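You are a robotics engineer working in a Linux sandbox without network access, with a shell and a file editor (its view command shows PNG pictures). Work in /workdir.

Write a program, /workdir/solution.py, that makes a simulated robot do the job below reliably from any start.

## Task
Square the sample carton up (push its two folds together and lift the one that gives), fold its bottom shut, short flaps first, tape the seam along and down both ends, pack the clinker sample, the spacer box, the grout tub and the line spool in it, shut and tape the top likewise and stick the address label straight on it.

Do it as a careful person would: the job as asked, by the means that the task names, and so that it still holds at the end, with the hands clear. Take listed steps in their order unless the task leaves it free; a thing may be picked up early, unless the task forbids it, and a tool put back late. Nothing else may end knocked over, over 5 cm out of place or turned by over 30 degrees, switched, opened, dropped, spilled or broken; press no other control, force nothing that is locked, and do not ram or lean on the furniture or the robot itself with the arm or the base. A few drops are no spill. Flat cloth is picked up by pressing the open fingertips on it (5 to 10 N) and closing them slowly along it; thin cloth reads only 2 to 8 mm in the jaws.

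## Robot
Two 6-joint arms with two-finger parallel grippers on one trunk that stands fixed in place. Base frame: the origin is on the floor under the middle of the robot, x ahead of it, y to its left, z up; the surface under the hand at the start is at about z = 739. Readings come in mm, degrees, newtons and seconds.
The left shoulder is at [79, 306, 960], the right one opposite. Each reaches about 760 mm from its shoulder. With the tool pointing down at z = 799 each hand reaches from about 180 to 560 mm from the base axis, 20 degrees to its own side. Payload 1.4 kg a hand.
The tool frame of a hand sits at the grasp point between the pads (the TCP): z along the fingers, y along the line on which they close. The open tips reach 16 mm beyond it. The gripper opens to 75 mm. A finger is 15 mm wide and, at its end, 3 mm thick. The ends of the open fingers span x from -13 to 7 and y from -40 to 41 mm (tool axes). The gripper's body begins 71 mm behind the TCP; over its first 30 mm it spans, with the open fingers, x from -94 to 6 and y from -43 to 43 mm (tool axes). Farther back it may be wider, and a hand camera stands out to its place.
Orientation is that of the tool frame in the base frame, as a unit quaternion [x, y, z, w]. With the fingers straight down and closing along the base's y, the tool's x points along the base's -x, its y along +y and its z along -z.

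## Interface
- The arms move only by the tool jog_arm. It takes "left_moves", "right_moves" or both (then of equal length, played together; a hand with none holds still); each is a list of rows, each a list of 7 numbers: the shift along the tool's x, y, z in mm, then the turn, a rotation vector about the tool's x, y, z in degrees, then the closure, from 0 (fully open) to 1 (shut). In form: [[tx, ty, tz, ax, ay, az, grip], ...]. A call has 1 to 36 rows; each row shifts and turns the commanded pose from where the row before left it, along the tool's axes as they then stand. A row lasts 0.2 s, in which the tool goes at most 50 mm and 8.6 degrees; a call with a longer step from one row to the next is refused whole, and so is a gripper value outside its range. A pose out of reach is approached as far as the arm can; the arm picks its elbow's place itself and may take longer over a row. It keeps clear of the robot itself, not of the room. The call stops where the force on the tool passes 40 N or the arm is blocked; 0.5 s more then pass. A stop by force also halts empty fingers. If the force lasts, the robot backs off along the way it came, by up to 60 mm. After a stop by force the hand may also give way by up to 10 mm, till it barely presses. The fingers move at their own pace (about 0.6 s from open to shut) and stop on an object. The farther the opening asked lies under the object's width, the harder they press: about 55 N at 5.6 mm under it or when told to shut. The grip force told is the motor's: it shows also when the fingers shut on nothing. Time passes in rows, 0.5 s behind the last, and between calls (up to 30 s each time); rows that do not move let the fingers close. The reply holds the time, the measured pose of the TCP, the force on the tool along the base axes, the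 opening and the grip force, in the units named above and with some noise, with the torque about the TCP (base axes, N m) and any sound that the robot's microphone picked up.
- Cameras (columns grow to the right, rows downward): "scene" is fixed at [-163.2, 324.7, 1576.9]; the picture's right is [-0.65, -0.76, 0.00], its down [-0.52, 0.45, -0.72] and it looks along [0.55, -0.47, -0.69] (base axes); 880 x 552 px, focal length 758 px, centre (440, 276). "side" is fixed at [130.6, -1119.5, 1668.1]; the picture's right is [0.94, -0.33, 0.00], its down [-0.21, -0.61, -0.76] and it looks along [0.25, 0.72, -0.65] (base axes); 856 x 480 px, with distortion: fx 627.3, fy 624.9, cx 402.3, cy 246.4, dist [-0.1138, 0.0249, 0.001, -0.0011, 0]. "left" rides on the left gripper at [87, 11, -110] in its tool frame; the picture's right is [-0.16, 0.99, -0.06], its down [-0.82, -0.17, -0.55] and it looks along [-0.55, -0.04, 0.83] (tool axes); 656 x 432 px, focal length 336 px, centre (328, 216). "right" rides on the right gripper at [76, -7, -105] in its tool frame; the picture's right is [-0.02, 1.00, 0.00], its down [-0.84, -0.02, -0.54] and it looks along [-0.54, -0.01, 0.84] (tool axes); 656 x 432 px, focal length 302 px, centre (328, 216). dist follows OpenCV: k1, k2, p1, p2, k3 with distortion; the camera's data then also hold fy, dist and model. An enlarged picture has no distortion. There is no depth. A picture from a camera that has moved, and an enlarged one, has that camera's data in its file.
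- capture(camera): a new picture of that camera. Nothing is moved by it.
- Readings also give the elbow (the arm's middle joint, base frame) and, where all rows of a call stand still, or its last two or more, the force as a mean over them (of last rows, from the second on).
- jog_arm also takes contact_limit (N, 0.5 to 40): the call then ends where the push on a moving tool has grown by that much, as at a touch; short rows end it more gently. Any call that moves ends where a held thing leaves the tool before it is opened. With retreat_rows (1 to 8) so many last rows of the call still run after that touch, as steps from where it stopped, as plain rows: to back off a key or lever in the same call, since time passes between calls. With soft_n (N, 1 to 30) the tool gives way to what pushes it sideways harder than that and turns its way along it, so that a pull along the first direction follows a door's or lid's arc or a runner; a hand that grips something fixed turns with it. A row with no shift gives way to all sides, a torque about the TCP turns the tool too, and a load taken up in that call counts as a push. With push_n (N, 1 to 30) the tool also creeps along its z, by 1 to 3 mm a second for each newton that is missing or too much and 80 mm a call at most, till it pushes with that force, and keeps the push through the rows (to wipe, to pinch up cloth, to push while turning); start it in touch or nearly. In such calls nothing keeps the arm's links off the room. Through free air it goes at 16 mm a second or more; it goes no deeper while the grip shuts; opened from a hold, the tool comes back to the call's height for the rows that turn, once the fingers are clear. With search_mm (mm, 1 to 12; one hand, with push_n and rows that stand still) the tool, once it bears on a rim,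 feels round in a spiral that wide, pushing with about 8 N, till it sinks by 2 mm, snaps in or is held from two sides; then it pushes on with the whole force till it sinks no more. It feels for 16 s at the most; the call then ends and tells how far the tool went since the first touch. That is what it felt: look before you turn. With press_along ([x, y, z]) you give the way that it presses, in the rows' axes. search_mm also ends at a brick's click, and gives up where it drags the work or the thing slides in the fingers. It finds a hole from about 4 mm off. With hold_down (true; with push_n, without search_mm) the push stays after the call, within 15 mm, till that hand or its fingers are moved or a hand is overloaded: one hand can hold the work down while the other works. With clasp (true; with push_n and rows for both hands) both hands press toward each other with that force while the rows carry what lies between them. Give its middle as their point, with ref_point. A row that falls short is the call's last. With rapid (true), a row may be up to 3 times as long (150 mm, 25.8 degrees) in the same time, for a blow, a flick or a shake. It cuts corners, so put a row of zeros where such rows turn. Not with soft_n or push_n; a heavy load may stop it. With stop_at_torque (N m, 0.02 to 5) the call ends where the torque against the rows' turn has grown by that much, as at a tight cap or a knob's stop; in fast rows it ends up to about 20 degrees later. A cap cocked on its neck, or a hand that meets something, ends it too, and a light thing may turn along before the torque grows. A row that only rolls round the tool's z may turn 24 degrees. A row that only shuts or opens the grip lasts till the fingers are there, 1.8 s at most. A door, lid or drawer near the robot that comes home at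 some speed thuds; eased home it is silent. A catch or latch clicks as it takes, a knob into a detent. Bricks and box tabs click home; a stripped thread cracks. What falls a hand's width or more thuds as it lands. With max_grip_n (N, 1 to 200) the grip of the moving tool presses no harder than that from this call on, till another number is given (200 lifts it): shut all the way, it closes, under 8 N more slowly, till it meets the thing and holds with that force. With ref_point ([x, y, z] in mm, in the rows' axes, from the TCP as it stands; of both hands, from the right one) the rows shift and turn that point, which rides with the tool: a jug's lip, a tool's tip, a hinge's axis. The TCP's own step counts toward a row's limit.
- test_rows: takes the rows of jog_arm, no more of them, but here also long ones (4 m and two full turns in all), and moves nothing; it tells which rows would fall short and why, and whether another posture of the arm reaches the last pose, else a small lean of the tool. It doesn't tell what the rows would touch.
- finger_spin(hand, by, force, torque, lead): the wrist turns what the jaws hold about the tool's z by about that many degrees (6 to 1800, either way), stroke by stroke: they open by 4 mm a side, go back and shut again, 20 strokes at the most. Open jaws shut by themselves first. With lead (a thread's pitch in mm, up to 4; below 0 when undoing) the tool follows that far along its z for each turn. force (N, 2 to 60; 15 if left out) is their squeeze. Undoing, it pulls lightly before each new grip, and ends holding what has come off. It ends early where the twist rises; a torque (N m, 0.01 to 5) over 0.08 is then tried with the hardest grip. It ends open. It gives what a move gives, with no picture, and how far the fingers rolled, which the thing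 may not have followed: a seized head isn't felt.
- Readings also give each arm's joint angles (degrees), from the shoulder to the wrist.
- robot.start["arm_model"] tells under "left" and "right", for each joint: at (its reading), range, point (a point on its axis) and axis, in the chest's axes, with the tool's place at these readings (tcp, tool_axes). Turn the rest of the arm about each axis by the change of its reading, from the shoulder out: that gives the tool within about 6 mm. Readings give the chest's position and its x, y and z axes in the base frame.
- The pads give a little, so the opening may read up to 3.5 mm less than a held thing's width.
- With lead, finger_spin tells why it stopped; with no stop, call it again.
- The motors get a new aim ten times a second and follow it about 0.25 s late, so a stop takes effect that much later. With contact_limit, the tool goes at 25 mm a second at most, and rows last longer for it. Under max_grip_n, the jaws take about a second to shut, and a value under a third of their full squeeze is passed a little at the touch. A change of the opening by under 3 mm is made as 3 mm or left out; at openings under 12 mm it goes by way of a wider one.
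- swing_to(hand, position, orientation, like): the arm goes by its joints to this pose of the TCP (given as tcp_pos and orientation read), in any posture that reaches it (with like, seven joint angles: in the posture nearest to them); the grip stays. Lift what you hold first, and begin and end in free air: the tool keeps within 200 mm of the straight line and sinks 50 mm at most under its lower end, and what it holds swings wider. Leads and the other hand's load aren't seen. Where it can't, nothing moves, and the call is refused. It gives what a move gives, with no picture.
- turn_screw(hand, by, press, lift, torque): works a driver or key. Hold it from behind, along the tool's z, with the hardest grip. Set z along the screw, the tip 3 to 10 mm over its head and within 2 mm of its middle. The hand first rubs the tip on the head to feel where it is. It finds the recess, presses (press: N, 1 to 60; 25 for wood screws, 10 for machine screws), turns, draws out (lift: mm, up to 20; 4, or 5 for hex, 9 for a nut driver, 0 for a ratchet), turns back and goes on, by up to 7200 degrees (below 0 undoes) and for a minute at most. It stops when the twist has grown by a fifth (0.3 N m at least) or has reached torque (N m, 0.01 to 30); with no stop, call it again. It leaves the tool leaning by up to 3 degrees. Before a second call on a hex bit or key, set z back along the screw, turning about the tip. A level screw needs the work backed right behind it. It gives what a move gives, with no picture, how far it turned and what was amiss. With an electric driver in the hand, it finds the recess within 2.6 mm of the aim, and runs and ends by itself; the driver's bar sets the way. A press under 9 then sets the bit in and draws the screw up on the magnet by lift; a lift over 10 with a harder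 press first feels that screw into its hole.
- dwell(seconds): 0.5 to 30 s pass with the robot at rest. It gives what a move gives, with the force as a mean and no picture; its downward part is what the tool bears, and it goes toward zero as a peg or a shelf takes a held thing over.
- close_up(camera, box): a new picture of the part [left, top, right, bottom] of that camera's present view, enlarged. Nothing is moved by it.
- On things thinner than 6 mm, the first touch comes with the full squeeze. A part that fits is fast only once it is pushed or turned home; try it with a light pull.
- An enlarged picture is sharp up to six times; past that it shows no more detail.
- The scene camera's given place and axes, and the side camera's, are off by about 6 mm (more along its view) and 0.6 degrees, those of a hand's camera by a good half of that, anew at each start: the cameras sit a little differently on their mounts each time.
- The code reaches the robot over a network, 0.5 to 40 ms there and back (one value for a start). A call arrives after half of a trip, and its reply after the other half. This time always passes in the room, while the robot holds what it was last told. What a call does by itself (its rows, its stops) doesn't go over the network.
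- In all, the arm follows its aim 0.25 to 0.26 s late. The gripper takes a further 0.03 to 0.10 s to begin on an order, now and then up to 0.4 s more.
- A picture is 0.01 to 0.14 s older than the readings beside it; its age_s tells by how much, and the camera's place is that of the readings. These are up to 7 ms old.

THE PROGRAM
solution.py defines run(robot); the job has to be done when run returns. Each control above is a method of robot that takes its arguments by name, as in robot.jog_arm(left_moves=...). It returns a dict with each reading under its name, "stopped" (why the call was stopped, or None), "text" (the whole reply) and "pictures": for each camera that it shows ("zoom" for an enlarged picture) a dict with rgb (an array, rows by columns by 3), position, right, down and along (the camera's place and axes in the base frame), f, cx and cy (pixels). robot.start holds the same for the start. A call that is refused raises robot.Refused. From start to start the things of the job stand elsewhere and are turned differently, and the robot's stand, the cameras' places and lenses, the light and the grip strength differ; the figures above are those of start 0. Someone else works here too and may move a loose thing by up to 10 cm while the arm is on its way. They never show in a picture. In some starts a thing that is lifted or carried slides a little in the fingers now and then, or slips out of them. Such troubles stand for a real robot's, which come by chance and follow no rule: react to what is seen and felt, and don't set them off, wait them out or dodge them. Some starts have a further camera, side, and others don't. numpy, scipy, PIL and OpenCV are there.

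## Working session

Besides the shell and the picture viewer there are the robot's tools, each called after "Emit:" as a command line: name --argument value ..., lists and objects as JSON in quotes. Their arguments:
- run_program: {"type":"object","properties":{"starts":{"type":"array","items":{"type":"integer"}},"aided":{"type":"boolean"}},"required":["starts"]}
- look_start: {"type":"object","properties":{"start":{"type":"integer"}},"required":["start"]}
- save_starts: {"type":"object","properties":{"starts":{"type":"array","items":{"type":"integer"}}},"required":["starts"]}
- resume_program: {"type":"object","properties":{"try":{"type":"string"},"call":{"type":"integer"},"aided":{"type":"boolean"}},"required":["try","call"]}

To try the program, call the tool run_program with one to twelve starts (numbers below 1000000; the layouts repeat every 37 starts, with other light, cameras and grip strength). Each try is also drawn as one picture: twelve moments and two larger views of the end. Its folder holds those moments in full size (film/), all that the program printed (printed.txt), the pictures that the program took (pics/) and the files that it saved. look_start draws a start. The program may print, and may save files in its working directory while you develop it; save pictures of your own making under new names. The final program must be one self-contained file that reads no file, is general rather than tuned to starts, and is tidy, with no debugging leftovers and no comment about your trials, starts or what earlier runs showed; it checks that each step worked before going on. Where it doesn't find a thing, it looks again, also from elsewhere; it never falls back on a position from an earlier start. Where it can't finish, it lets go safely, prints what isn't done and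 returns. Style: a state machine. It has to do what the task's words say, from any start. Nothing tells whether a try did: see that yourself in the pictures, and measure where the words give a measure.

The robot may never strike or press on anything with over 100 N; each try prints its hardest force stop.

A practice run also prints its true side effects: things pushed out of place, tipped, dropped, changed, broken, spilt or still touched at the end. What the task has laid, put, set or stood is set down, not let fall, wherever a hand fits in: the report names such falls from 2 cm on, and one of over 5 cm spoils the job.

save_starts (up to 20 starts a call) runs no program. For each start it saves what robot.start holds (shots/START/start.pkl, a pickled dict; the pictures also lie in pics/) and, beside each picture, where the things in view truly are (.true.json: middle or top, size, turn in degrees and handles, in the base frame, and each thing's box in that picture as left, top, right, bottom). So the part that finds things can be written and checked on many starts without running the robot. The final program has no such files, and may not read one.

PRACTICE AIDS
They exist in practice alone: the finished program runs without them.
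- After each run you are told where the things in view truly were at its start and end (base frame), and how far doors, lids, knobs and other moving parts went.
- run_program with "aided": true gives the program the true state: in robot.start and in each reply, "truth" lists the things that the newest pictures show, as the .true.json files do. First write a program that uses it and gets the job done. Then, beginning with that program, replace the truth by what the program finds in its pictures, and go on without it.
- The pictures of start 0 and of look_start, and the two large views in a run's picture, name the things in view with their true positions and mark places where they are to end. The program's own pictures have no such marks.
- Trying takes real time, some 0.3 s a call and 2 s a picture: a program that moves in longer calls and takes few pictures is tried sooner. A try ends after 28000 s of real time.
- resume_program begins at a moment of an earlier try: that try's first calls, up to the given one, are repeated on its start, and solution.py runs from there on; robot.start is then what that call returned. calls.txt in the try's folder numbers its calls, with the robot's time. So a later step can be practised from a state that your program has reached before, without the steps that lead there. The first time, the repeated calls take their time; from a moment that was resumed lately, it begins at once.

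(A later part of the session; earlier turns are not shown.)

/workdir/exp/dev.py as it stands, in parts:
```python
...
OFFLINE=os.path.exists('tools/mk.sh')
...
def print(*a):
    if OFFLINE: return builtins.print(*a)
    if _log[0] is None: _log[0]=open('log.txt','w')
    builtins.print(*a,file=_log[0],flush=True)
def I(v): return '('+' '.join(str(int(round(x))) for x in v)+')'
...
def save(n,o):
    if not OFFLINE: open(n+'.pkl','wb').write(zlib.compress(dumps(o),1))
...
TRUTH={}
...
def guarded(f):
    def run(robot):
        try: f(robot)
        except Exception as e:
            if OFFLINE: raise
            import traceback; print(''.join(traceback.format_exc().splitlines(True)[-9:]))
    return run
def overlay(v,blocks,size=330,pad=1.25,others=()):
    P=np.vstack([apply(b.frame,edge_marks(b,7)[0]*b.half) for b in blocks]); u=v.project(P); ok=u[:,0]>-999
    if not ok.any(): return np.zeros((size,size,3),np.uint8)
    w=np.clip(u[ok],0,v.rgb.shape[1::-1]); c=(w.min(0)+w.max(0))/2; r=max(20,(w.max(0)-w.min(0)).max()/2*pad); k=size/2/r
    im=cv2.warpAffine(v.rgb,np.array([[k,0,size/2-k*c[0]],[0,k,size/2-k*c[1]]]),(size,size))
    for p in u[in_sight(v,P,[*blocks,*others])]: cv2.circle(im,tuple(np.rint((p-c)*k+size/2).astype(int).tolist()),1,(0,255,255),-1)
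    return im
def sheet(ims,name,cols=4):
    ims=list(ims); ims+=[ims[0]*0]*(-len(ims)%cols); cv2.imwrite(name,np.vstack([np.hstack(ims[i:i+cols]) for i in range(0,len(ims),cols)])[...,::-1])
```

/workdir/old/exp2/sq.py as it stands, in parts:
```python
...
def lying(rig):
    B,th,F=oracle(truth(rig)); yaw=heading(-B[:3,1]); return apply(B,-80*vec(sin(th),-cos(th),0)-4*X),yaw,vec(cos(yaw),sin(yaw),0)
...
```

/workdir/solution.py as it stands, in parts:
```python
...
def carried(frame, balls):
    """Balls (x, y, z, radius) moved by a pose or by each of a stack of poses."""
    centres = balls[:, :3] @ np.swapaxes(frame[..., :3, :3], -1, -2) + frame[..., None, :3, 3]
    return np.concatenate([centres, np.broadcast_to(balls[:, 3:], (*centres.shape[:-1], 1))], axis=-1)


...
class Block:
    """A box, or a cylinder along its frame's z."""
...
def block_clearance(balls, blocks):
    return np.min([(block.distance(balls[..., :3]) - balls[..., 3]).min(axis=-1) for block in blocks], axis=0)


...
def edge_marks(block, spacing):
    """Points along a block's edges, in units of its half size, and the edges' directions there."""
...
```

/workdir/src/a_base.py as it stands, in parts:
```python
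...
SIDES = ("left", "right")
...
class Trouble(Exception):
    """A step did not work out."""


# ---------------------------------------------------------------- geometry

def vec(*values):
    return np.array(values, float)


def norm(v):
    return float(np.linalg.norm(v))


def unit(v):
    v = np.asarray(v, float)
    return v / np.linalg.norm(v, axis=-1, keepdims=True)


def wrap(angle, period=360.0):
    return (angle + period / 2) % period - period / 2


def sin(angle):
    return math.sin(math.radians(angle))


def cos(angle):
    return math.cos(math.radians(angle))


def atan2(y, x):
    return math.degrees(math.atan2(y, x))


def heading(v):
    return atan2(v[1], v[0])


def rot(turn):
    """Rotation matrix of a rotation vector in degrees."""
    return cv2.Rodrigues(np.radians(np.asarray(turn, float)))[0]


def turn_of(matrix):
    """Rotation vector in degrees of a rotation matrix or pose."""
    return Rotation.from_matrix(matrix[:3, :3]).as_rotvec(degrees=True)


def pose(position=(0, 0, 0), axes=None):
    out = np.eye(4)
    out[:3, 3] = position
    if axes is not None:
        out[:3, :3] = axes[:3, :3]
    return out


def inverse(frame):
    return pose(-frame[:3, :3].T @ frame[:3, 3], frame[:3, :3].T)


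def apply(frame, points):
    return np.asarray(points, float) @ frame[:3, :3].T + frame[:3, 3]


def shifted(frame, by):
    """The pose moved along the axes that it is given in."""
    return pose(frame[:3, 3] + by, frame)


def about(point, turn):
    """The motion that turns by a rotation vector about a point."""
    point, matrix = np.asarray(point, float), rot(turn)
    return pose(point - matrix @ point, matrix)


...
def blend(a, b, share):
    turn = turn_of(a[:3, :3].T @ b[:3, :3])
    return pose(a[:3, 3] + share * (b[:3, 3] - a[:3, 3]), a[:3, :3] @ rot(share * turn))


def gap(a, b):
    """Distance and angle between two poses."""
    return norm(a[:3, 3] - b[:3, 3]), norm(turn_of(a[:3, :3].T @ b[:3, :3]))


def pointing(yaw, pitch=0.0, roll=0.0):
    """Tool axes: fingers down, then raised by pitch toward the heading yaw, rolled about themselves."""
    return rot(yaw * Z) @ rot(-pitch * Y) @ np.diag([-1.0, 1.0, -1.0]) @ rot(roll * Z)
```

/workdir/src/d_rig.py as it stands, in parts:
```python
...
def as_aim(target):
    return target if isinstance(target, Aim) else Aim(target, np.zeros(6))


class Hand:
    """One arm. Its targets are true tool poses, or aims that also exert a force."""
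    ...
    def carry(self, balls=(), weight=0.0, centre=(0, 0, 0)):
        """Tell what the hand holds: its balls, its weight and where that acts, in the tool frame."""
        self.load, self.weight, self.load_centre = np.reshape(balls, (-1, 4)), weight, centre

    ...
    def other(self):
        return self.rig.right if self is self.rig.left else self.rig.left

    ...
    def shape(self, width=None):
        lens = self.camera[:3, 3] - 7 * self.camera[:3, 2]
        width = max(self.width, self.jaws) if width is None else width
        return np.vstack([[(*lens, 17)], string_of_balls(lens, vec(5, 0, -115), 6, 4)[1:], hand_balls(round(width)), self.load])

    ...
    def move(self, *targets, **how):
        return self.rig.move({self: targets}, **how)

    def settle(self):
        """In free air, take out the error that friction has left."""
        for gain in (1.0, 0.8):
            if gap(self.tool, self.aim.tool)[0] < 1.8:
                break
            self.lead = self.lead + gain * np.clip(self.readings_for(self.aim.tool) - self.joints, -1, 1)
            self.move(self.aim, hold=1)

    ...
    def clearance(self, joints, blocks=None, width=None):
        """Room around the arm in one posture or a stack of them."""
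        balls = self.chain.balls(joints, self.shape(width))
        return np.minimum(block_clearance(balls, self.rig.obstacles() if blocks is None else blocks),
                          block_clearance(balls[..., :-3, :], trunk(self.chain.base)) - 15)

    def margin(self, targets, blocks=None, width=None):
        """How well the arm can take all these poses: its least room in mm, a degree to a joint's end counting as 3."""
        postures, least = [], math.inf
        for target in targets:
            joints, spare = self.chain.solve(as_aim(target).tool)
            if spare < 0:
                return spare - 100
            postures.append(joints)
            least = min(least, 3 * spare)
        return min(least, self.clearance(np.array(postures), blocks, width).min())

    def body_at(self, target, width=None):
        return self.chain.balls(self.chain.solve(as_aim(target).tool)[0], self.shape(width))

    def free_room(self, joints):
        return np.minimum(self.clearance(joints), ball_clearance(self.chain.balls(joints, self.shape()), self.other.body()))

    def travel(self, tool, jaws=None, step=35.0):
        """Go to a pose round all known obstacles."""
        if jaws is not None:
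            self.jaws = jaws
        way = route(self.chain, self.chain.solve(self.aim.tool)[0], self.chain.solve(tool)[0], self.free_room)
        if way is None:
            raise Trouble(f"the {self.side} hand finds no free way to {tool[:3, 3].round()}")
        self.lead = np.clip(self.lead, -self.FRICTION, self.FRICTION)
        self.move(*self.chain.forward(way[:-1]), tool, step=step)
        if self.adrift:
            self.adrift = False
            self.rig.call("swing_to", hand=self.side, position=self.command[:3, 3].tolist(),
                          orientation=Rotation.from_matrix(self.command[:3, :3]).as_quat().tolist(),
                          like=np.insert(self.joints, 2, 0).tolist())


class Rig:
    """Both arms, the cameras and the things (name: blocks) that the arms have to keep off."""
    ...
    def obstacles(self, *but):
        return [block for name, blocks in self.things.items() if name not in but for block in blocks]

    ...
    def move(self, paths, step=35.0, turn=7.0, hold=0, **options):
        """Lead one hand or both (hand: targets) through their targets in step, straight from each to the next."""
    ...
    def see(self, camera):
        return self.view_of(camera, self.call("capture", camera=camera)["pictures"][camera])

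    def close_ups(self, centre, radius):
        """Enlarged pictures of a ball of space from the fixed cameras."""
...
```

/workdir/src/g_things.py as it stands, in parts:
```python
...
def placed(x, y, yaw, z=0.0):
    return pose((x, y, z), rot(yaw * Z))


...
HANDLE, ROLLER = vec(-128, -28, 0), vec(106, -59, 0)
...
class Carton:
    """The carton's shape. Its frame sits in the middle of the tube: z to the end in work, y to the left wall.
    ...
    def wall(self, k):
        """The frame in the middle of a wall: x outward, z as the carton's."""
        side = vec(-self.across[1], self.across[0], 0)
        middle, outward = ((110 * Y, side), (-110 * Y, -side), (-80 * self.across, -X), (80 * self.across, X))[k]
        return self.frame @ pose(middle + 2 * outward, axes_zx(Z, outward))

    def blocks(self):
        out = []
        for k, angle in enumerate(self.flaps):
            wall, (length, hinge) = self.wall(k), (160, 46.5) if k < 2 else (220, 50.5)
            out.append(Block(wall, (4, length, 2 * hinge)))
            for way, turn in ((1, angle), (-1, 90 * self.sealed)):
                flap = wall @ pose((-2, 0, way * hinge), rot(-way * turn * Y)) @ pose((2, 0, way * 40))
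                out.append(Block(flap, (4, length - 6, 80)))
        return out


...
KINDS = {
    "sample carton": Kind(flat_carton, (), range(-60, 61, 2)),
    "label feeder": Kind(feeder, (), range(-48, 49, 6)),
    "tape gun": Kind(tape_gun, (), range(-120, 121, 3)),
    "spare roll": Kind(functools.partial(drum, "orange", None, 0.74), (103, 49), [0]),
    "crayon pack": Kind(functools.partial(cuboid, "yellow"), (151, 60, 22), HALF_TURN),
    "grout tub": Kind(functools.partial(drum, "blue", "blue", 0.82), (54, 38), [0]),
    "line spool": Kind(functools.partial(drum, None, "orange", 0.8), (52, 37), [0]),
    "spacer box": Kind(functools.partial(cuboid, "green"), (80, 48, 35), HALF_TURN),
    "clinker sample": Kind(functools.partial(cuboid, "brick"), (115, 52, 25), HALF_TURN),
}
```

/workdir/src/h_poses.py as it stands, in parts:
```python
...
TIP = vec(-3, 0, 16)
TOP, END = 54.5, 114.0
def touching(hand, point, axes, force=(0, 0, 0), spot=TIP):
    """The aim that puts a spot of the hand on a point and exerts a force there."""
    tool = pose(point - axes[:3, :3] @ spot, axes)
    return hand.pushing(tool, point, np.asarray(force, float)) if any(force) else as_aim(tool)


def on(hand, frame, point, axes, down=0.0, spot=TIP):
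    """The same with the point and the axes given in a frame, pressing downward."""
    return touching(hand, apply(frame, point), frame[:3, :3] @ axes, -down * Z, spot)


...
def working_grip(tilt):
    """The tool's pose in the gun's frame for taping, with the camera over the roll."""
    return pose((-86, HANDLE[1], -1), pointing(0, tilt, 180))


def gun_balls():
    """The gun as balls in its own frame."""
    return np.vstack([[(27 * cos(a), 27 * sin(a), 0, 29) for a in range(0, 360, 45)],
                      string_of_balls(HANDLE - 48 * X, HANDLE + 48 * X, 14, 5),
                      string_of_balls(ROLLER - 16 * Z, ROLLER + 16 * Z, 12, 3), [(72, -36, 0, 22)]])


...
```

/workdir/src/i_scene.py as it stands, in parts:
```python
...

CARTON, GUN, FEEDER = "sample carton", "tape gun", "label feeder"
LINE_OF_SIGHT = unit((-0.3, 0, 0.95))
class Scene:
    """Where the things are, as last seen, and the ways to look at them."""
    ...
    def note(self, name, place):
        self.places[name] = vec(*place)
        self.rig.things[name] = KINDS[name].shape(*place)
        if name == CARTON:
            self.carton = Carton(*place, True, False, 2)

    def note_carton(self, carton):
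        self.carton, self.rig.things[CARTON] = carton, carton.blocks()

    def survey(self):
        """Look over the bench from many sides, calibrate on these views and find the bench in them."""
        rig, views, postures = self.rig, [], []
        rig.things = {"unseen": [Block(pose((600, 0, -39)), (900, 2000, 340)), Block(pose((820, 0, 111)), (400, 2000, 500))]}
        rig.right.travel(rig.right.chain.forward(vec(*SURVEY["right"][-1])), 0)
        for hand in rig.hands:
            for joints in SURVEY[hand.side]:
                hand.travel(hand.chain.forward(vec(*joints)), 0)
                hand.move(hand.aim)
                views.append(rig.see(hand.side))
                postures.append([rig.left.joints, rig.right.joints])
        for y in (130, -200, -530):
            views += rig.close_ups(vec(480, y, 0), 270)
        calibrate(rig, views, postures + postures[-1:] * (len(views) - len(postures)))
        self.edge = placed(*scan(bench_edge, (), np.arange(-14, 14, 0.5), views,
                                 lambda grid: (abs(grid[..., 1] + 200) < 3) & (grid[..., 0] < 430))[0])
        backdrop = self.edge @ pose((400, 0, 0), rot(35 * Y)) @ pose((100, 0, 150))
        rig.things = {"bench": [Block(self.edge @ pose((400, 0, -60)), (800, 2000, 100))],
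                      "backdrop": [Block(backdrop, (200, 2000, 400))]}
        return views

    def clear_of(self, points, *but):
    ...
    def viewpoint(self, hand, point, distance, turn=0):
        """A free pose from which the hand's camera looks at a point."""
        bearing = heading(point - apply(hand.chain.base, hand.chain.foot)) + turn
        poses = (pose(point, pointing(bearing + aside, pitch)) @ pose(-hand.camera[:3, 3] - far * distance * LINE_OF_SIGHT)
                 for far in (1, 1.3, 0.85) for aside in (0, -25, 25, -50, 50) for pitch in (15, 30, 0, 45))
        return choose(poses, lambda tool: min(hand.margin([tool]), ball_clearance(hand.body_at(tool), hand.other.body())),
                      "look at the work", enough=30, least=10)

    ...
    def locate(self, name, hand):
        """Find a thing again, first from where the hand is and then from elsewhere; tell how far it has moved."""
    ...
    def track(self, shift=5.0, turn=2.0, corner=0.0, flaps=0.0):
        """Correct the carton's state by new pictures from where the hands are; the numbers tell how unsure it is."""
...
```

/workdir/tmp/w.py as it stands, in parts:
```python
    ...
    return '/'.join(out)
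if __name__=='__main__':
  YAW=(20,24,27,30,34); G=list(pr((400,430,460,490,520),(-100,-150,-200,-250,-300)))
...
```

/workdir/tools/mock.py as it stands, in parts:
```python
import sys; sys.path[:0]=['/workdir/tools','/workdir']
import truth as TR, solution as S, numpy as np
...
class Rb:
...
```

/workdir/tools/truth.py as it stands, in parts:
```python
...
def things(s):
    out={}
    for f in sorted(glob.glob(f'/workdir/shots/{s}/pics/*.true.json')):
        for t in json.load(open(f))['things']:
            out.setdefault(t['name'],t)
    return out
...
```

```bash
cd /workdir && python3 - <<'EOF'
import re
p='src/a_base.py'; s=open(p).read()
s=s.replace('''    """A step did not work out."""

''','''    """A step did not work out."""


def best_of(options, score, enough):
    """The first option that scores well enough, else the best one, with its score."""
    best, top = None, -math.inf
    for option in options:
        value = score(option)
        if value > top:
            best, top = option, value
        if value >= enough:
            break
    return best, top


def choose(options, score, purpose, enough=15.0, least=-3.0):
    best, top = best_of(options, score, enough)
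    if top < least:
        raise Trouble(f"there is no room to {purpose}")
    return best

''',1)
open(p,'w').write(s)
p='src/g_things.py'; s=open(p).read()
s=s.replace('''    def blocks(self):
        out = []
        for k, angle in enumerate(self.flaps):
            wall, (length, hinge) = self.wall(k), (160, 46.5) if k < 2 else (220, 50.5)
            out.append(Block(wall, (4, length, 2 * hinge)))
            for way, turn in ((1, angle), (-1, 90 * self.sealed)):
''','''    def blocks(self):
        """Walls and flaps, without the shut flaps that it stands on."""
        out = []
        for k, angle in enumerate(self.flaps):
            wall, (length, hinge) = self.wall(k), (160, 46.5) if k < 2 else (220, 50.5)
            out.append(Block(wall, (4, length, 2 * hinge)))
            for way, turn in ((1, angle), (-1, 90 * self.sealed))[:1 if self.sealed and not self.lying else 2]:
''')
open(p,'w').write(s)
p='src/d_rig.py'; s=open(p).read()
s=s.replace('''        return min(least, self.clearance(np.array(postures), blocks, width).min())
''','''        return min(least, self.clearance(np.array(postures), blocks, width).min())

    def choose(self, paths, purpose, width=None, but=(), **limits):
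        """The first of several lists of targets that the arm can take well, not minding some things."""
        blocks = self.rig.obstacles("backdrop", *but)
        return choose(paths, lambda path: self.margin(path, blocks, width), purpose, **limits)
''')
s=s.replace('''    def travel(self, tool, jaws=None, step=35.0):
        """Go to a pose round all known obstacles."""
''','''    def travel(self, target, jaws=None, step=35.0):
        """Go to a pose round all known obstacles."""
        tool = as_aim(target).tool
''')
open(p,'w').write(s)
EOF
cat > src/j_porter.py <<'EOF'


# ---------------------------------------------------------------- carrying things

Handling = collections.namedtuple("Handling", "width squeeze weight centre balls grips turns")
Transfer = collections.namedtuple("Transfer", "hand grip take put goal margin")
LOADS = {"grout tub": (12, 0.8), "line spool": (15, 0.5), "spacer box": (10, 0.5), "clinker sample": (30, 2.5)}
REST = {"left": pose((260, 400, 210), pointing(20)), "right": pose((210, -490, 210), pointing(-50))}


def outline(blocks):
    """Small balls along the edges of blocks."""
    points = np.vstack([apply(block.frame, edge_marks(block, 14)[0] * block.half) for block in blocks])
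    return np.column_stack([points, np.ones(len(points))])


def handling(name, place):
    """How a thing is held; its centre, its balls and the grips (tool poses) are given from under its middle."""
    if name == GUN:
        level = pose(29 * Z)
        grips = [working_grip(0), *(pose((x, HANDLE[1], -1), pointing(0, tilt)) for x, tilt in ((-92, 30), (-86, 45), (-106, 15)))]
        return Handling(21, 200, 4.5, vec(-14, -10, 29), carried(level, gun_balls()), [level @ grip for grip in grips], (0,))
    width, height = place[-2:]
    round_thing = len(place) == 5
    tilts = (0, 15, -15, 25, -25, 35, -35, 45, 55) if round_thing else (0, 10, -10, 20, -20, 30, 45)
    grips = [pose((0, 0, max(height - 9, 22) + abs(tilt) / 9), pointing(0, tilt)) for tilt in tilts]
    return Handling(width, *LOADS[name], height / 2 * Z, outline(KINDS[name].shape(0, 0, 0, *place[3:])[:1]), grips,
                    range(0, 360, 15 if round_thing else 180))


class Porter:
    """Takes loose things up and sets them down."""

    def __init__(self, rig, scene):
        self.rig, self.scene = rig, scene

    def stance(self, hand, name, grip, places, floor=0.0, lift=70.0, loose=10.0, enough=14.0):
        """The best tool pose for holding a thing by a grip at one of several places, that place, and its margin."""
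        how, blocks = handling(name, self.scene.places[name]), self.rig.obstacles("backdrop", name)

        def tools():
            for lean, place, turn in itertools.product((0, 8, -8, 16, -16, 24, -24), places, how.turns):
                yield placed(*place[:2], place[2] + turn, floor) @ about(grip[:3, 3], lean * X) @ grip, place, lean

        def score(option):
            tool, _, lean = option
            margin = hand.margin([shifted(tool, up * Z) for up in (0, lift / 4, lift)], blocks, how.width + loose)
            return min(margin, enough + 4) - abs(lean) / 4

        (tool, place, _), margin = best_of(tools(), score, enough)
        return tool, place, margin

    def plan(self, name, hands, goals, floor=0.0, lift=70.0, enough=14.0):
        """The best way for one of the hands to bring a thing to one of the goals (x, y, yaw)."""
        place = self.scene.places[name]

        def transfers():
            for hand, grip in itertools.product(hands, handling(name, place).grips):
                take, _, first = self.stance(hand, name, grip, [place], loose=18, enough=enough)
                put, goal, second = self.stance(hand, name, grip, goals, floor, lift, enough=enough) if first > -3 else (None, None, first)
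                yield Transfer(hand, grip, take, put, goal, min(first, second))

        return best_of(transfers(), lambda transfer: transfer.margin, enough)[0]

    def approach(self, name, planner):
        """Bring a hand over a thing, look again, and plan anew for as long as the thing turns out to lie elsewhere."""
        for _ in range(4):
            transfer, before = planner(), self.scene.places[name]
            if transfer.margin < -3:
                raise Trouble(f"no hand can get at the {name}")
            hand = transfer.hand
            hand.travel(shifted(transfer.take, 70 * Z), 75)
            hand.settle()
            if self.scene.locate(name, hand) < 6 and gap(hand.tool, transfer.take)[0] < 80:
                now = self.scene.places[name]
                turn = wrap(now[2] - before[2], 180) if len(KINDS[name].yaws) > 1 else 0
                return transfer._replace(take=placed(*now[:2], turn) @ inverse(placed(*before[:2], 0)) @ transfer.take)
        raise Trouble(f"the {name} does not stay in its place")

    def take(self, name, hand, grip, tool):
        how = handling(name, self.scene.places[name])
        hand.jaws = min(75, how.width + 18)
        hand.move(shifted(tool, 45 * Z), step=8)
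        hand.settle()
        hand.move(tool, step=10)
        hand.settle()
        hand.grip(0, how.squeeze, hold=3)
        if abs(hand.width - how.width) > 7:
            hand.grip(min(75, how.width + 18))
            hand.move(shifted(tool, 70 * Z), step=15)
            raise Trouble(f"the {hand.side} hand did not get the {name}")
        del self.rig.things[name]
        hand.carry(carried(inverse(grip), how.balls), how.weight, apply(inverse(grip), how.centre))
        hand.move(shifted(tool, 70 * Z), step=12)

    def put(self, name, hand, tool, goal, floor=0.0, lift=70.0):
        place = self.scene.places[name]
        load = carried(tool, hand.load)
        tool = shifted(tool, (floor - 1 - (load[:, 2] - load[:, 3]).min()) * Z)
        hand.travel(shifted(tool, lift * Z), step=25)
        hand.settle()
        hand.move(shifted(tool, 12 * Z), step=15)
        hand.settle()
        hand.move(tool, step=5, hold=1)
        hand.carry()
        hand.move(tool, step=5)
        hand.grip(hand.width + 11, hold=2)
        self.scene.note(name, (*goal, *place[3:]))
        hand.move(shifted(tool, lift * Z), step=15)

    def bring(self, name, hands, goals, floor=0.0, lift=70.0, enough=14.0):
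        def planner():
            transfer = self.plan(name, hands, goals, floor, lift, enough)
            transfer.hand.other.travel(REST[transfer.hand.other.side])
            return transfer

        hand, grip, take, put, goal, _ = self.approach(name, planner)
        self.take(name, hand, grip, take)
        self.put(name, hand, put, goal, floor, lift)
        return hand

    def free_places(self, name, places, keep_out):
        """Those of the places (x, y, yaw) where a thing lies on the bench, clear of other things and of some balls."""
        sizes, others = self.scene.places[name][3:], self.rig.obstacles("bench", "backdrop", name)
        balls = handling(name, self.scene.places[name]).balls
        for place in places:
            there = carried(placed(*place), balls)
            inward = apply(inverse(self.scene.edge), there[:, :3])[:, 0]
            if inward.min() > 10 and inward.max() < 350 and block_clearance(there, others) > 22 \
                    and block_clearance(keep_out, KINDS[name].shape(*place, *sizes)) > 12:
                yield place
EOF
cat > src/k_job.py <<'EOF'


# ---------------------------------------------------------------- the job

WORK_PLACES = ((490, -200, 31), (475, -225, 28), (460, -250, 26), (500, -150, 33), (520, -190, 32), (490, -250, 28), (440, -285, 24))
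HAND_OVER = vec(340, 20)


def swept(frame, xs, ys):
    """Balls that cover a rectangle on the bench."""
    x, y = (np.linspace(low + 20, high - 20, int(high - low) // 30) for low, high in (xs, ys))
    return carried(frame, np.array([(*point, 20, 20) for point in itertools.product(x, y)]))


def work_space(place):
    """The part of the bench that the carton and the hands need at a work place."""
    return np.vstack([swept(placed(*place), (-115, 120), (-150, 150)), swept(placed(*place), (-85, 0), (-230, -150)),
                      swept(placed(*place), (-40, 40), (140, 200))])


class Job:
    """The state machine: each state is a method that does and checks one step and returns the next state."""

    def __init__(self, robot):
        self.rig = Rig(robot)
        self.left, self.right = self.rig.hands
        self.scene = Scene(self.rig)
        self.porter = Porter(self.rig, self.scene)
        self.work_place = self.gun_home = None

    def run(self):
        state = self.survey
        while state:
            state = state()

    # ---- shared moves

    def watch(self, hand):
        """Stand by, looking at the carton."""
        hand.travel(self.scene.viewpoint(hand, self.scene.carton.frame[:3, 3], 420, 50 * (hand is self.right)), 75)

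    def inspect(self, **doubts):
        for hand in self.rig.hands:
            self.watch(hand)
        self.right.move(self.right.aim)
        return self.scene.track(**doubts)

    def park(self, name, keep_out):
        """Bring an item to the free place nearest to where both hands reach."""
        limit = self.scene.places[FEEDER][1] + 230
        spots = sorted(itertools.product(range(240, 600, 20), np.arange(-160, limit, 20)), key=lambda spot: norm(spot - HAND_OVER))
        places = ((*spot, yaw) for spot in spots for yaw in KINDS[name].yaws[::3])
        goals = list(itertools.islice(self.porter.free_places(name, places, keep_out), 0, 24, 3))
        if not goals:
            raise Trouble(f"there is no room to set the {name} aside")
        self.scene.locate(name, self.porter.bring(name, self.rig.hands, goals))

    def shift_gun(self, places, keep_out):
        goals = list(itertools.islice(self.porter.free_places(GUN, places, keep_out), 30))
        if not goals:
            raise Trouble("there is no room for the tape gun")
        self.scene.locate(GUN, self.porter.bring(GUN, [self.right], goals))

    # ---- states

    def survey(self):
        views = self.scene.survey()
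        for name in KINDS:
            self.scene.find(name, views)
        self.gun_home = self.scene.places[GUN]

        def merit(place):
            space = work_space(place)
            footing = apply(inverse(self.scene.edge) @ placed(*place), (-84, END, 0))[0]
            crowd = sum(block_clearance(space, self.rig.things[name]) < 0 for name in (*LOADS, GUN))
            return min(footing, block_clearance(space, self.rig.things[FEEDER]), 25) - 3 * crowd

        self.work_place = max(WORK_PLACES, key=merit)
        return self.clear

    def squaring_paths(self, but=()):
        folds = placed(*self.scene.carton.place) @ pose(axes=rot(-90 * Z))
        stops = (squaring(self.left, folds, *option) for option in itertools.product((30, 38, 46), (0, -15, 15, -30), (0, -25, 25)))
        pushes = (squaring(self.right, folds, *option) for option in itertools.product((0, 8), (0, 12, 24, -12, 36), (0, -25, 25)))
        return [best_of(paths, lambda path: hand.margin(path, self.rig.obstacles("backdrop", CARTON, *but), 0), 6)
                for hand, paths in zip(self.rig.hands, (stops, pushes))]

    def clear(self):
        """Set aside what lies where the hands or the carton have to go."""
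        (stop, _), (push, _) = self.squaring_paths()
        hands = [hand.body_at(aim, 0) for hand, path in zip(self.rig.hands, (stop, push)) for aim in path]
        keep_out = np.vstack([work_space(self.work_place), *hands])
        for name in sorted(LOADS, key=lambda name: -self.scene.places[name][1]):
            if block_clearance(keep_out, self.rig.things[name]) < 5:
                self.park(name, keep_out)
                return self.clear
        if block_clearance(keep_out, self.rig.things[GUN]) < 5:
            shifts = itertools.product(range(-150, 61, 15), range(-150, 1, 15), range(-30, 31, 15))
            self.shift_gun(self.scene.places[GUN] + sorted(shifts, key=norm), keep_out)
            return self.clear
        return self.square

    def square(self):
        """Push the two folds together, lift the one that gives and lead it over."""
        (stop, _), (push, _) = self.squaring_paths()
        paths = {self.left: stop, self.right: push}
        for hand, path in paths.items():
            hand.travel(path[0], 0)
            hand.move(path[1], step=15)
            hand.settle()
        for first, last, hold in ((2, 3, 2), (3, 4, 2), (4, 5, 0), (5, 6, 0), (6, 7, 0), (7, 8, 0), (8, 11, 0), (11, 17, 10), (17, 99, 0)):
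            self.rig.move({hand: path[first:last] for hand, path in paths.items()}, step=5 if first < 4 else 9, hold=hold)
            probe(self, 'sq%d' % first)
        self.scene.note_carton(Carton(*self.scene.carton.place, True, False, 48))
        if self.inspect(shift=10, turn=3, corner=12).corner < 30:
            raise Trouble("the carton did not open")
        return self.stand

    def stand(self):
        """Pinch the upper flap of the lying carton and roll the carton upright at the work place."""
        carton = self.scene.carton
        upright = Carton(*self.work_place, False, carton.sealed, carton.corner)
        options = [(self.right, y, aside, droop) for aside in (0, -20, 20, -40, 40) for y in (0, -45, 45) for droop in (24, 32)]
        options += [(self.left, 55, aside, droop) for aside in (45, 30, 55) for droop in (24, 32, 15)]
        ways = ((hand, raising(carton, upright, y, aside, droop, roll)) for hand, y, aside, droop in options for roll in (0, 180))

        def score(way):
            hand, path = way
            others = self.rig.obstacles("backdrop", CARTON)
            return min(hand.margin(path[:2], others + carton.blocks(), 50), hand.margin(path[2:-2], others, 0),
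                       hand.margin(path[-2:], others + upright.blocks(), 50))

        hand, path = choose(ways, score, "stand the carton up", enough=10)
        hand.other.travel(REST[hand.other.side])
        hand.travel(path[0], 60)
        hand.move(path[1], step=10)
        hand.settle()
        self.pinch(hand)
        hand.move(*path[2:-1], step=15, hold=2)
        hand.grip(50, hold=2)
        self.scene.note_carton(upright)
        hand.move(path[-1], step=12)
        self.inspect(shift=12, turn=5, corner=0 if carton.sealed else 10, flaps=4)
        return self.pack if carton.sealed else self.overfold

    def pinch(self, hand):
        hand.grip(0, hold=3)
        probe(self, 'pinch')

    def overfold(self):
        """Shear the standing tube beyond square by its long flaps, so that it springs back to square."""
        carton, paths = self.scene.carton, {}
        for hand, way, options in ((self.left, 1, ((55,), (45, 52, 38), (0,))), (self.right, -1, ((-20, -45), (0, -20, 20, -35), (0, 180)))):
            ways = (shearing(carton, self.work_place, way, *option) for option in itertools.product(*options))
            paths[hand] = hand.choose(ways, "hold the long flaps", 0, [CARTON])
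        for hand, path in paths.items():
            hand.travel(path[0], 50)
            hand.move(path[1], step=10)
            hand.settle()
        for hand in paths:
            self.pinch(hand)
        self.rig.move({hand: path[2:7] for hand, path in paths.items()}, step=10, hold=15)
        probe(self, 'over')
        self.rig.move({hand: path[7:-1] for hand, path in paths.items()}, step=10, hold=1)
        self.left.jaws = self.right.jaws = 50
        self.rig.move({hand: [hand.aim] for hand in paths}, hold=3)
        self.scene.note_carton(Carton(*self.work_place, False, False, 87))
        self.rig.move({hand: path[-1:] for hand, path in paths.items()}, step=12)
        if self.inspect(shift=8, turn=3, corner=5, flaps=4).corner < 83:
            raise Trouble("the carton does not stay square")
        return None
EOF
cat >> src/h_poses.py <<'EOF'


def squaring(hand, folds, lean, pitch, aside):
    """One hand's way in opening the flat carton, whose left fold is at x = -114 of a frame and right fold at 270.

    The left fingertips stand as a stop. The right ones press ever harder while rising, then lead the fold over.
    """
    stages = [(0, 0, 90), (0, 0, 15), (0, 0, -2), (0, 0, 0), (10, 0, 0), (17, 0, 6), (24, 0, 13), (30, 0, 18),
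              (20, 0, 28), (10, 0, 36), (5, 0, 45), *((0, angle, 0) for angle in (30, 45, 60, 75, 90, 105, 90, 75, 60, 45)), (0, 45, 90)]
    path = []
    for k, (force, angle, up) in enumerate(stages):
        away = k < 3 or k == len(stages) - 1
        if hand.side == "left":
            point, tilt = (-120 - away * max(up, 0) / 4, aside, up * away), max(lean, angle - 60)
            push = force * folds[:3, 0] - (not away) * (2.5 + force / 5) * Z
        else:
            point, tilt = (278 if k < 3 else 261 if k == 3 else 264 - max(0, up - 20) / 3, aside, up + 1), lean - min(25, angle / 2)
            if angle:
                point = (106 + 14 * (k > 16) + 160 * cos(angle), aside, 160 * sin(angle) - 18 + up / 2)
            push = -force * folds[:3, 0]
        axes = folds[:3, :3] @ pointing(0, tilt, -90) @ rot(-pitch * Y)
        path.append(touching(hand, apply(folds, point), axes, push, TIP - 10 * np.sign(round(axes[2, 0], 2)) * X))
    return path


def on_flap(carton_frame, across, way, y, aside, roll, droop=0, out=0):
    """The tool's pose on a long flap (way: 1 back, -1 front) that is in line with its wall."""
    axes = rot(droop * Y) @ pointing(-90, aside, roll)
    return carton_frame @ pose(way * (80 * across + 2 * X) + vec(0, y, 100), axes) @ pose(-TIP / 2 - out * Z)


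def raising(lying, upright, y, aside, droop, roll):
    """The way of a hand that takes a lying carton by its upper flap, rolls it upright and leaves it."""
    first, last = (on_flap(carton.frame, carton.across, 1, y, aside, roll) for carton in (lying, upright))
    path = [on_flap(lying.frame, lying.across, 1, y, aside, roll, droop, out) for out in (55, 0)]
    for angle in range(0, 91, 10):
        frame = blend(lying.frame, upright.frame, angle / 90)
        tool = on_flap(frame, lying.across, 1, y, aside, roll, max(0, droop - angle))
        height = first[2, 3] * cos(angle) + last[2, 3] * sin(angle) + 6 * (0 < angle < 90)
        path.append(pose((*blend(first, last, angle / 90)[:2, 3], height), tool))
    return path + [last @ pose(-45 * Z)]


def shearing(carton, place, way, y, aside, roll):
    """The way of a hand on a long flap while the tube is brought to a place, sheared beyond square and back."""
    path = [on_flap(carton.frame, carton.across, way, y, aside, roll, out=out) for out in (45, 0)]
    for corner in ((carton.corner + 90) / 2, 90, 105, 120, 138, 120, 105, 88):
        tube = Carton(*place, False, False, corner)
        path.append(on_flap(tube.frame @ pose(80 * (X - tube.across)), tube.across, way, y, aside, roll))
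    return path + [path[-1] @ pose(-45 * Z)]
EOF
cat > exp/job.py <<'EOF'

# ---- dev logging
STOP=None; GAUGE=[np.eye(4)]; LAST={}; NPIC=[0]
def oracle(T):
    P={k[14:]:v for k,v in T.items() if k.startswith('sample carton ')}
    th=[P[k]['now'] if k!='back wall' else 180-P[k]['now'] for k in P if k.endswith('wall')]
    th=th[0] if th else LAST.get('th',90); LAST['th']=th
    d=vec(sin(th),-cos(th),0); n=vec(cos(th),sin(th),0)
    W={'left':(110*Y+2*n,-n),'right':(-110*Y-2*n,n),'front':(-80*d-2*X,X),'back':(80*d+2*X,-X)}
    m,w=[],[]
    if 'sample carton' in T: m+=[W['front'][0]]; w+=[T['sample carton']['centre']]
    for k,v in P.items():
        k=k.split()
        if k[0]=='inside': continue
        c,inw=W[k[0]]
        if k[1]=='wall': m+=[c,c+60*Z]; w+=[v['centre'],np.array(v['centre'])+60*np.array(v['axis'])]
        else:
            e=Z if k[1]=='bottom' else -Z; pv=c+e*(46.5 if k[0] in SIDES else 50.5); f=v['now']
            m+=[pv,pv+40*(e*cos(f)+inw*sin(f)),pv+60*np.cross(e,inw)]; w+=[v['pivot'],v['centre'],np.array(v['pivot'])+60*np.array(v['axis'])]
    if len(m)<3: return None,th,{}
    m,w=np.array(m),np.array(w,float); A=Rotation.align_vectors(w-w.mean(0),m-m.mean(0))[0].as_matrix()
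    return GAUGE[0]@pose(w.mean(0)-A@m.mean(0),A),th,{k[:-5]:v['now'] for k,v in P.items() if k.endswith('flap')}
def true_place(n):
    t=TRUTH[{'tape gun':'red tape gun','spare roll':'spare tape roll','label feeder':'address label'}.get(n,n)]; p=vec(*t['centre']); yaw=t['yaw']
    if n=='tape gun': p=np.array(t['handles'][0])+rot(yaw*Z)@vec(128,24,0)
    if n in('sample carton','label feeder'): yaw+=90
    return vec(*apply(GAUGE[0],p)[:2],yaw+heading(GAUGE[0][:3,0]))
def fresh(job):
    for k in [k for k in TRUTH if k.startswith('sample carton')]: del TRUTH[k]
def true_carton(job):
    B,th,F=oracle(TRUTH)
    if B is None: return None,'unseen'
    c=job.scene.carton; names=[w+' bottom' for w in ('left','right','front','back')]
    if c.sealed: B=B@pose(axes=rot(180*Y)); names=[w+' top' for w in ('left','right','back','front')]
    D=inverse(c.frame)@B
    return B,f"d{I(D[:3,3])}{I(turn_of(D))} W{th:.0f} F "+' '.join('%.0f'%F[n] if n in F else '?' for n in names)
def probe(job,tag,pic=False):
    if OFFLINE or not TRUTH: return
    rig=job.rig; fresh(job); v=rig.close_ups(job.scene.carton.frame[:3,3],230) if pic else rig.see('scene'); B,s=true_carton(job)
    if pic: shot(tag,[cv2.resize(w.rgb,(400,400*w.rgb.shape[0]//w.rgb.shape[1])) for w in v][:1])
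    c=job.scene.carton.frame if B is None else B
    H=[f"{h.side[0].upper()}{I(apply(inverse(c)@h.tool,TIP))}f{I(h.force@c[:3,:3])}w{h.width:.1f}" for h in rig.hands if norm(h.tool[:3,3]-c[:3,3])<290]
    print(' ',rig.robot._n,tag,s,*H,rig.heard[LAST.get('h',0):]); LAST['h']=len(rig.heard)
def shot(tag,ims):
    NPIC[0]+=1; sheet(ims,'p%02d_%s.png'%(NPIC[0],tag),len(ims))
def wrap_method(cls,name):
    def deco(f):
        old=getattr(cls,name); new=functools.wraps(old)(lambda *a,**k:f(old,*a,**k)); setattr(cls,name,new)
    return deco
@wrap_method(Scene,'track')
def _(old,self,*a,**k):
    fresh(JOB); c=old(self,*a,**k)
    print(' ',self.rig.robot._n,'track',I(c.place),'W%.0f'%c.corner,I(c.flaps),'q%.2f'%self.quality,'| true',true_carton(JOB)[1] if TRUTH else '')
    shot('track',[overlay(v,c.blocks(),260) for v in self.views]); save('p%02d'%NPIC[0],dict(views=self.views,carton=c,truth=dict(TRUTH),gauge=GAUGE[0],things=self.rig.things))
    return c
@wrap_method(Scene,'find')
def _(old,self,name,views,*a):
    first=name not in self.places; ok=old(self,name,views,*a)
    if not first or not ok:
        e=self.places[name][:3]-true_place(name) if TRUTH and ok else np.zeros(3); e[2]=wrap(e[2],180)*(len(KINDS[name].yaws)>1)
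        print(' ',self.rig.robot._n,'find',name,I(self.places.get(name,[])[:3]),'q%.2f'%self.quality,'err',I(e))
        if not ok or norm(e)>5: NPIC[0]+=1; save('f%02d'%NPIC[0],dict(views=views,name=name,places=self.places,edge=self.edge,things=self.rig.things,truth=dict(TRUTH),gauge=GAUGE[0]))
    return ok
class Halt(Exception): pass
def staged(name):
    @wrap_method(Job,name)
    def _(old,self):
        if name==STOP or (name+'2'==STOP and self.scene.carton.sealed): raise Halt
        print(self.rig.robot._n,name.upper())
        try: out=old(self)
        except Trouble as t:
            print('  TROUBLE',t); probe(self,'trouble',True); raise
        if name=='survey' and TRUTH:
            N=[n for n in (*LOADS,CARTON,FEEDER,'spare roll') if n in self.scene.places and (n!='spare roll' or 'spare tape roll' in TRUTH)]
            a=np.array([[*true_place(n)[:2],0] for n in N]); b=np.array([[*self.scene.places[n][:2],0] for n in N]); a0,b0=a-a.mean(0),b-b.mean(0)
            A=rot(atan2(np.cross(a0,b0)[:,2].sum(),(a0*b0).sum())*Z); GAUGE[0]=pose(b.mean(0)-A@a.mean(0)-TRUTH['spacer box']['foot_top_z'][0]*Z,A)
            print('  gauge',I(b.mean(0)-a.mean(0)),'%.1f'%heading(A[:,0]),'resid %.1f'%np.abs(a0@A.T-b0).max(),'W',self.work_place,list(self.rig.fixed))
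        return out
for _n in 'survey clear square stand overfold ready_gun fold_short fold_long tape lay_gun tip_over pack label tidy'.split():
    if hasattr(Job,_n): staged(_n)
def run(robot):
    global JOB
    JOB=Job(robot)
    try: JOB.run()
    except Halt: pass
EOF
cat > tools/mk.sh <<'EOF'
#!/bin/bash
# usage: [STOP=state] mk.sh : builds solution.py from src/*.py + dev logging
cd /workdir; (cat src/*.py exp/dev.py exp/job.py "$@"; [ -n "$STOP" ] && echo "STOP='$STOP'"; echo "run=guarded(run)") > solution.py; python3 -m py_compile solution.py && echo built
EOF
cat > tools/dry.py <<'EOF'
# kinematic dry run of the job on layouts: dry.py [-v] [layouts]
import sys,os; os.environ['OMP_NUM_THREADS']='1'; sys.path[:0]=['/workdir/tools','/workdir']
from mock import *
import pickle, time, traceback
from multiprocessing import Pool
LAY=pickle.load(open('/workdir/tmp/lay.pkl','rb')); V='-v' in sys.argv; OUT=[]
S.print=lambda *a:OUT.append(' '.join(map(str,a))) if V else None
def survey(self):
    self.edge=S.placed(*LAY[K]['edge']); self.note_bench(); return []
def find(self,name,views,*a):
    if name not in self.places:
        p=LAY[K][name]
        if name=='crayon pack' and p[1]<LAY[K]['label feeder'][1]+120: return False
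        if len(p)==5: p=p*[1,1,0,1,1]
        self.note(name,p)
    return True
S.Scene.survey=survey; S.Scene.find=find; S.Scene.track=lambda self,*a,**k:self.carton
S.Rig.see=lambda *a:None; S.Rig.close_ups=lambda *a:[]
_grip=S.Hand.grip; _take=S.Porter.take; HELD={}
def take(self,name,hand,*a):
    HELD[hand.side]=S.handling(name,self.scene.places[name]).width; OUT.append(hand.side[0].upper()+':'+name.split()[-1][:3]); _take(self,name,hand,*a)
S.Porter.take=take
_t=S.Hand.take
def t(self,r):
    _t(self,r)
    if getattr(self,'jaws',9)<1: self.width=HELD.get(self.side,3); HELD[self.side+'x']=1
    elif HELD.pop(self.side+'x',0): HELD.pop(self.side,0)
S.Hand.take=t
_ch=S.choose
def choose(options,score,purpose,enough=15.,least=-3.):
    b,top=S.best_of(options,score,enough)
    if top<min(enough,5): OUT.append('[%s %d]'%(purpose,top))
    if top<least: raise S.Trouble('no room')
    return b
S.choose=choose
_ap=S.Porter.approach
def ap(self,name,pl):
    t=_ap(self,name,pl)
    if t.margin<5: OUT.append('[%d]'%t.margin)
    return t
S.Porter.approach=ap
exec(open('/workdir/tools/dry_extra.py').read())
def one(k):
    global K; K=k; OUT.clear(); HELD.clear(); r=Rb(k); t0=time.time()
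    try: S.run(r)
    except S.Trouble as e: OUT.append('FAIL '+'>'.join(f.name for f in traceback.extract_tb(e.__traceback__) if f.name not in('one','run','_','<lambda>','choose','ap'))+': '+str(e))
    return f"{k} n{r._n} {time.time()-t0:.0f}s W{S.WORK_PLACES.index(S.JOB.work_place)} "+('\n' if V else ' ').join(OUT)
if __name__=='__main__':
    ks=[int(a) for a in sys.argv[1:] if a!='-v'] or range(37)
    for o in (Pool(2).imap(one,ks) if len(ks)>1 else map(one,ks)): print(o)
EOF
touch tools/dry_extra.py
python3 - <<'EOF'
p='/workdir/src/i_scene.py'; s=open(p).read()
s=s.replace('''        backdrop = self.edge @''','''        self.note_bench()
        return views

    def note_bench(self):
        """The bench counts as a little lower than it is; a slanted wall stands for all that is at its back."""
        backdrop = self.edge @''').replace('''        rig.things = {"bench": [Block(self.edge @ pose((400, 0, -60)), (800, 2000, 100))],
                      "backdrop": [Block(backdrop, (200, 2000, 400))]}
        return views
''','''        self.rig.things = {"bench": [Block(self.edge @ pose((400, 0, -60)), (800, 2000, 100))],
                           "backdrop": [Block(backdrop, (200, 2000, 400))]}
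''')
open(p,'w').write(s)
EOF
tools/mk.sh && time python3 tools/dry.py
```

```text
built
0 n22 0s W2 [stand the carton up -101] FAIL stand: no room
1 n11 0s W3 R:gun FAIL clear>shift_gun>bring>take>take>move>move>jog>call>call: jog_arm was refused: [-46.8874386, -5.4977025, -21.339085, 0.6737194, -7.2407243, -0.933962, 1.0]
2 n49 2s W1 L:sam L:spo FAIL square>move><genexpr>>readings_for: the right hand cannot reach [ 607. -431.   78.]
3 n17 1s W6 [2] L:box FAIL square>travel>move>move><genexpr>>readings_for: the left hand cannot reach [491. -86. 100.]
4 n39 1s W0 R:gun [stand the carton up -40] FAIL stand: no room
5 n21 9s W0 R:box FAIL square>travel: the right hand finds no free way to [ 391. -411.  107.]
6 n57 3s W6 L:tub R:gun [stand the carton up -12] FAIL stand: no room
7 n38 3s W2 L:sam [stand the carton up -12] FAIL stand: no room
8 n21 1s W1 [stand the carton up -12] FAIL stand: no room
9 n40 2s W0 R:gun [stand the carton up -15] FAIL stand: no room
10 n21 1s W0 [stand the carton up -15] FAIL stand: no room
11 n18 1s W6 L:sam FAIL clear>park: there is no room to set the spacer box aside
12 n38 2s W2 L:box [stand the carton up -12] FAIL stand: no room
13 n39 3s W1 R:box [stand the carton up -12] FAIL stand: no room
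14 n37 1s W2 L:sam [stand the carton up -12] FAIL stand: no room
15 n21 1s W2 [stand the carton up -12] FAIL stand: no room
16 n58 2s W1 L:box R:gun [stand the carton up -12] FAIL stand: no room
17 n18 2s W0 L:box FAIL square>travel>move>move><genexpr>>readings_for: the left hand cannot reach [539.  52. 106.]
18 n0 0s W1 FAIL square>travel>move>move><genexpr>>readings_for: the left hand cannot reach [528.  31. 107.]
19 n36 2s W0 L:box R:gun FAIL square>travel>move>move><genexpr>>readings_for: the left hand cannot reach [500.  40.  97.]
20 n20 2s W4 L:tub FAIL clear>park: there is no room to set the clinker sample aside
21 n66 5s W3 L:box
22 n0 1s W2 FAIL square>travel>move>move><genexpr>>readings_for: the left hand cannot reach [459. -67.  95.]
23 n10 0s W0 R:gun FAIL clear>shift_gun>bring>take>take>move>move>jog>call>call: jog_arm was refused: [-47.2711012, 1.0204713, -18.4429304, -0.3734949, -7.4609734, 0.1613338, 1.0]
24 n18 1s W4 L:box FAIL clear>park: there is no room to set the clinker sample aside
25 n66 7s W3 L:spo
26 n66 6s W3 R:gun [stand the carton up 0]
27 n48 4s W3 
28 n0 1s W1 FAIL square>travel>move>move><genexpr>>readings_for: the left hand cannot reach [542. -31. 117.]
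29 n37 1s W5 L:spo [stand the carton up -12] FAIL stand: no room
30 n28 2s W6 L:sam R:gun FAIL clear>shift_gun>bring>take>take>move>move>jog>call>call: jog_arm was refused: [-42.1278792, -11.4380891, -28.6127921, 1.9015196, -6.06131, -2.0357053, 1.0]
31 n55 2s W5 [-2] L:sam L:spo [stand the carton up -28] FAIL stand: no room
32 n21 1s W2 [stand the carton up -12] FAIL stand: no room
33 n35 1s W6 L:box [stand the carton up -36] FAIL stand: no room
34 n38 2s W6 L:tub [stand the carton up -7] FAIL stand: no room
35 n37 2s W0 L:box [stand the carton up -15] FAIL stand: no room
36 n37 3s W1 L:box [stand the carton up -12] FAIL stand: no room
real	0m41.197s
user	1m19.194s
sys	0m0.185s
```

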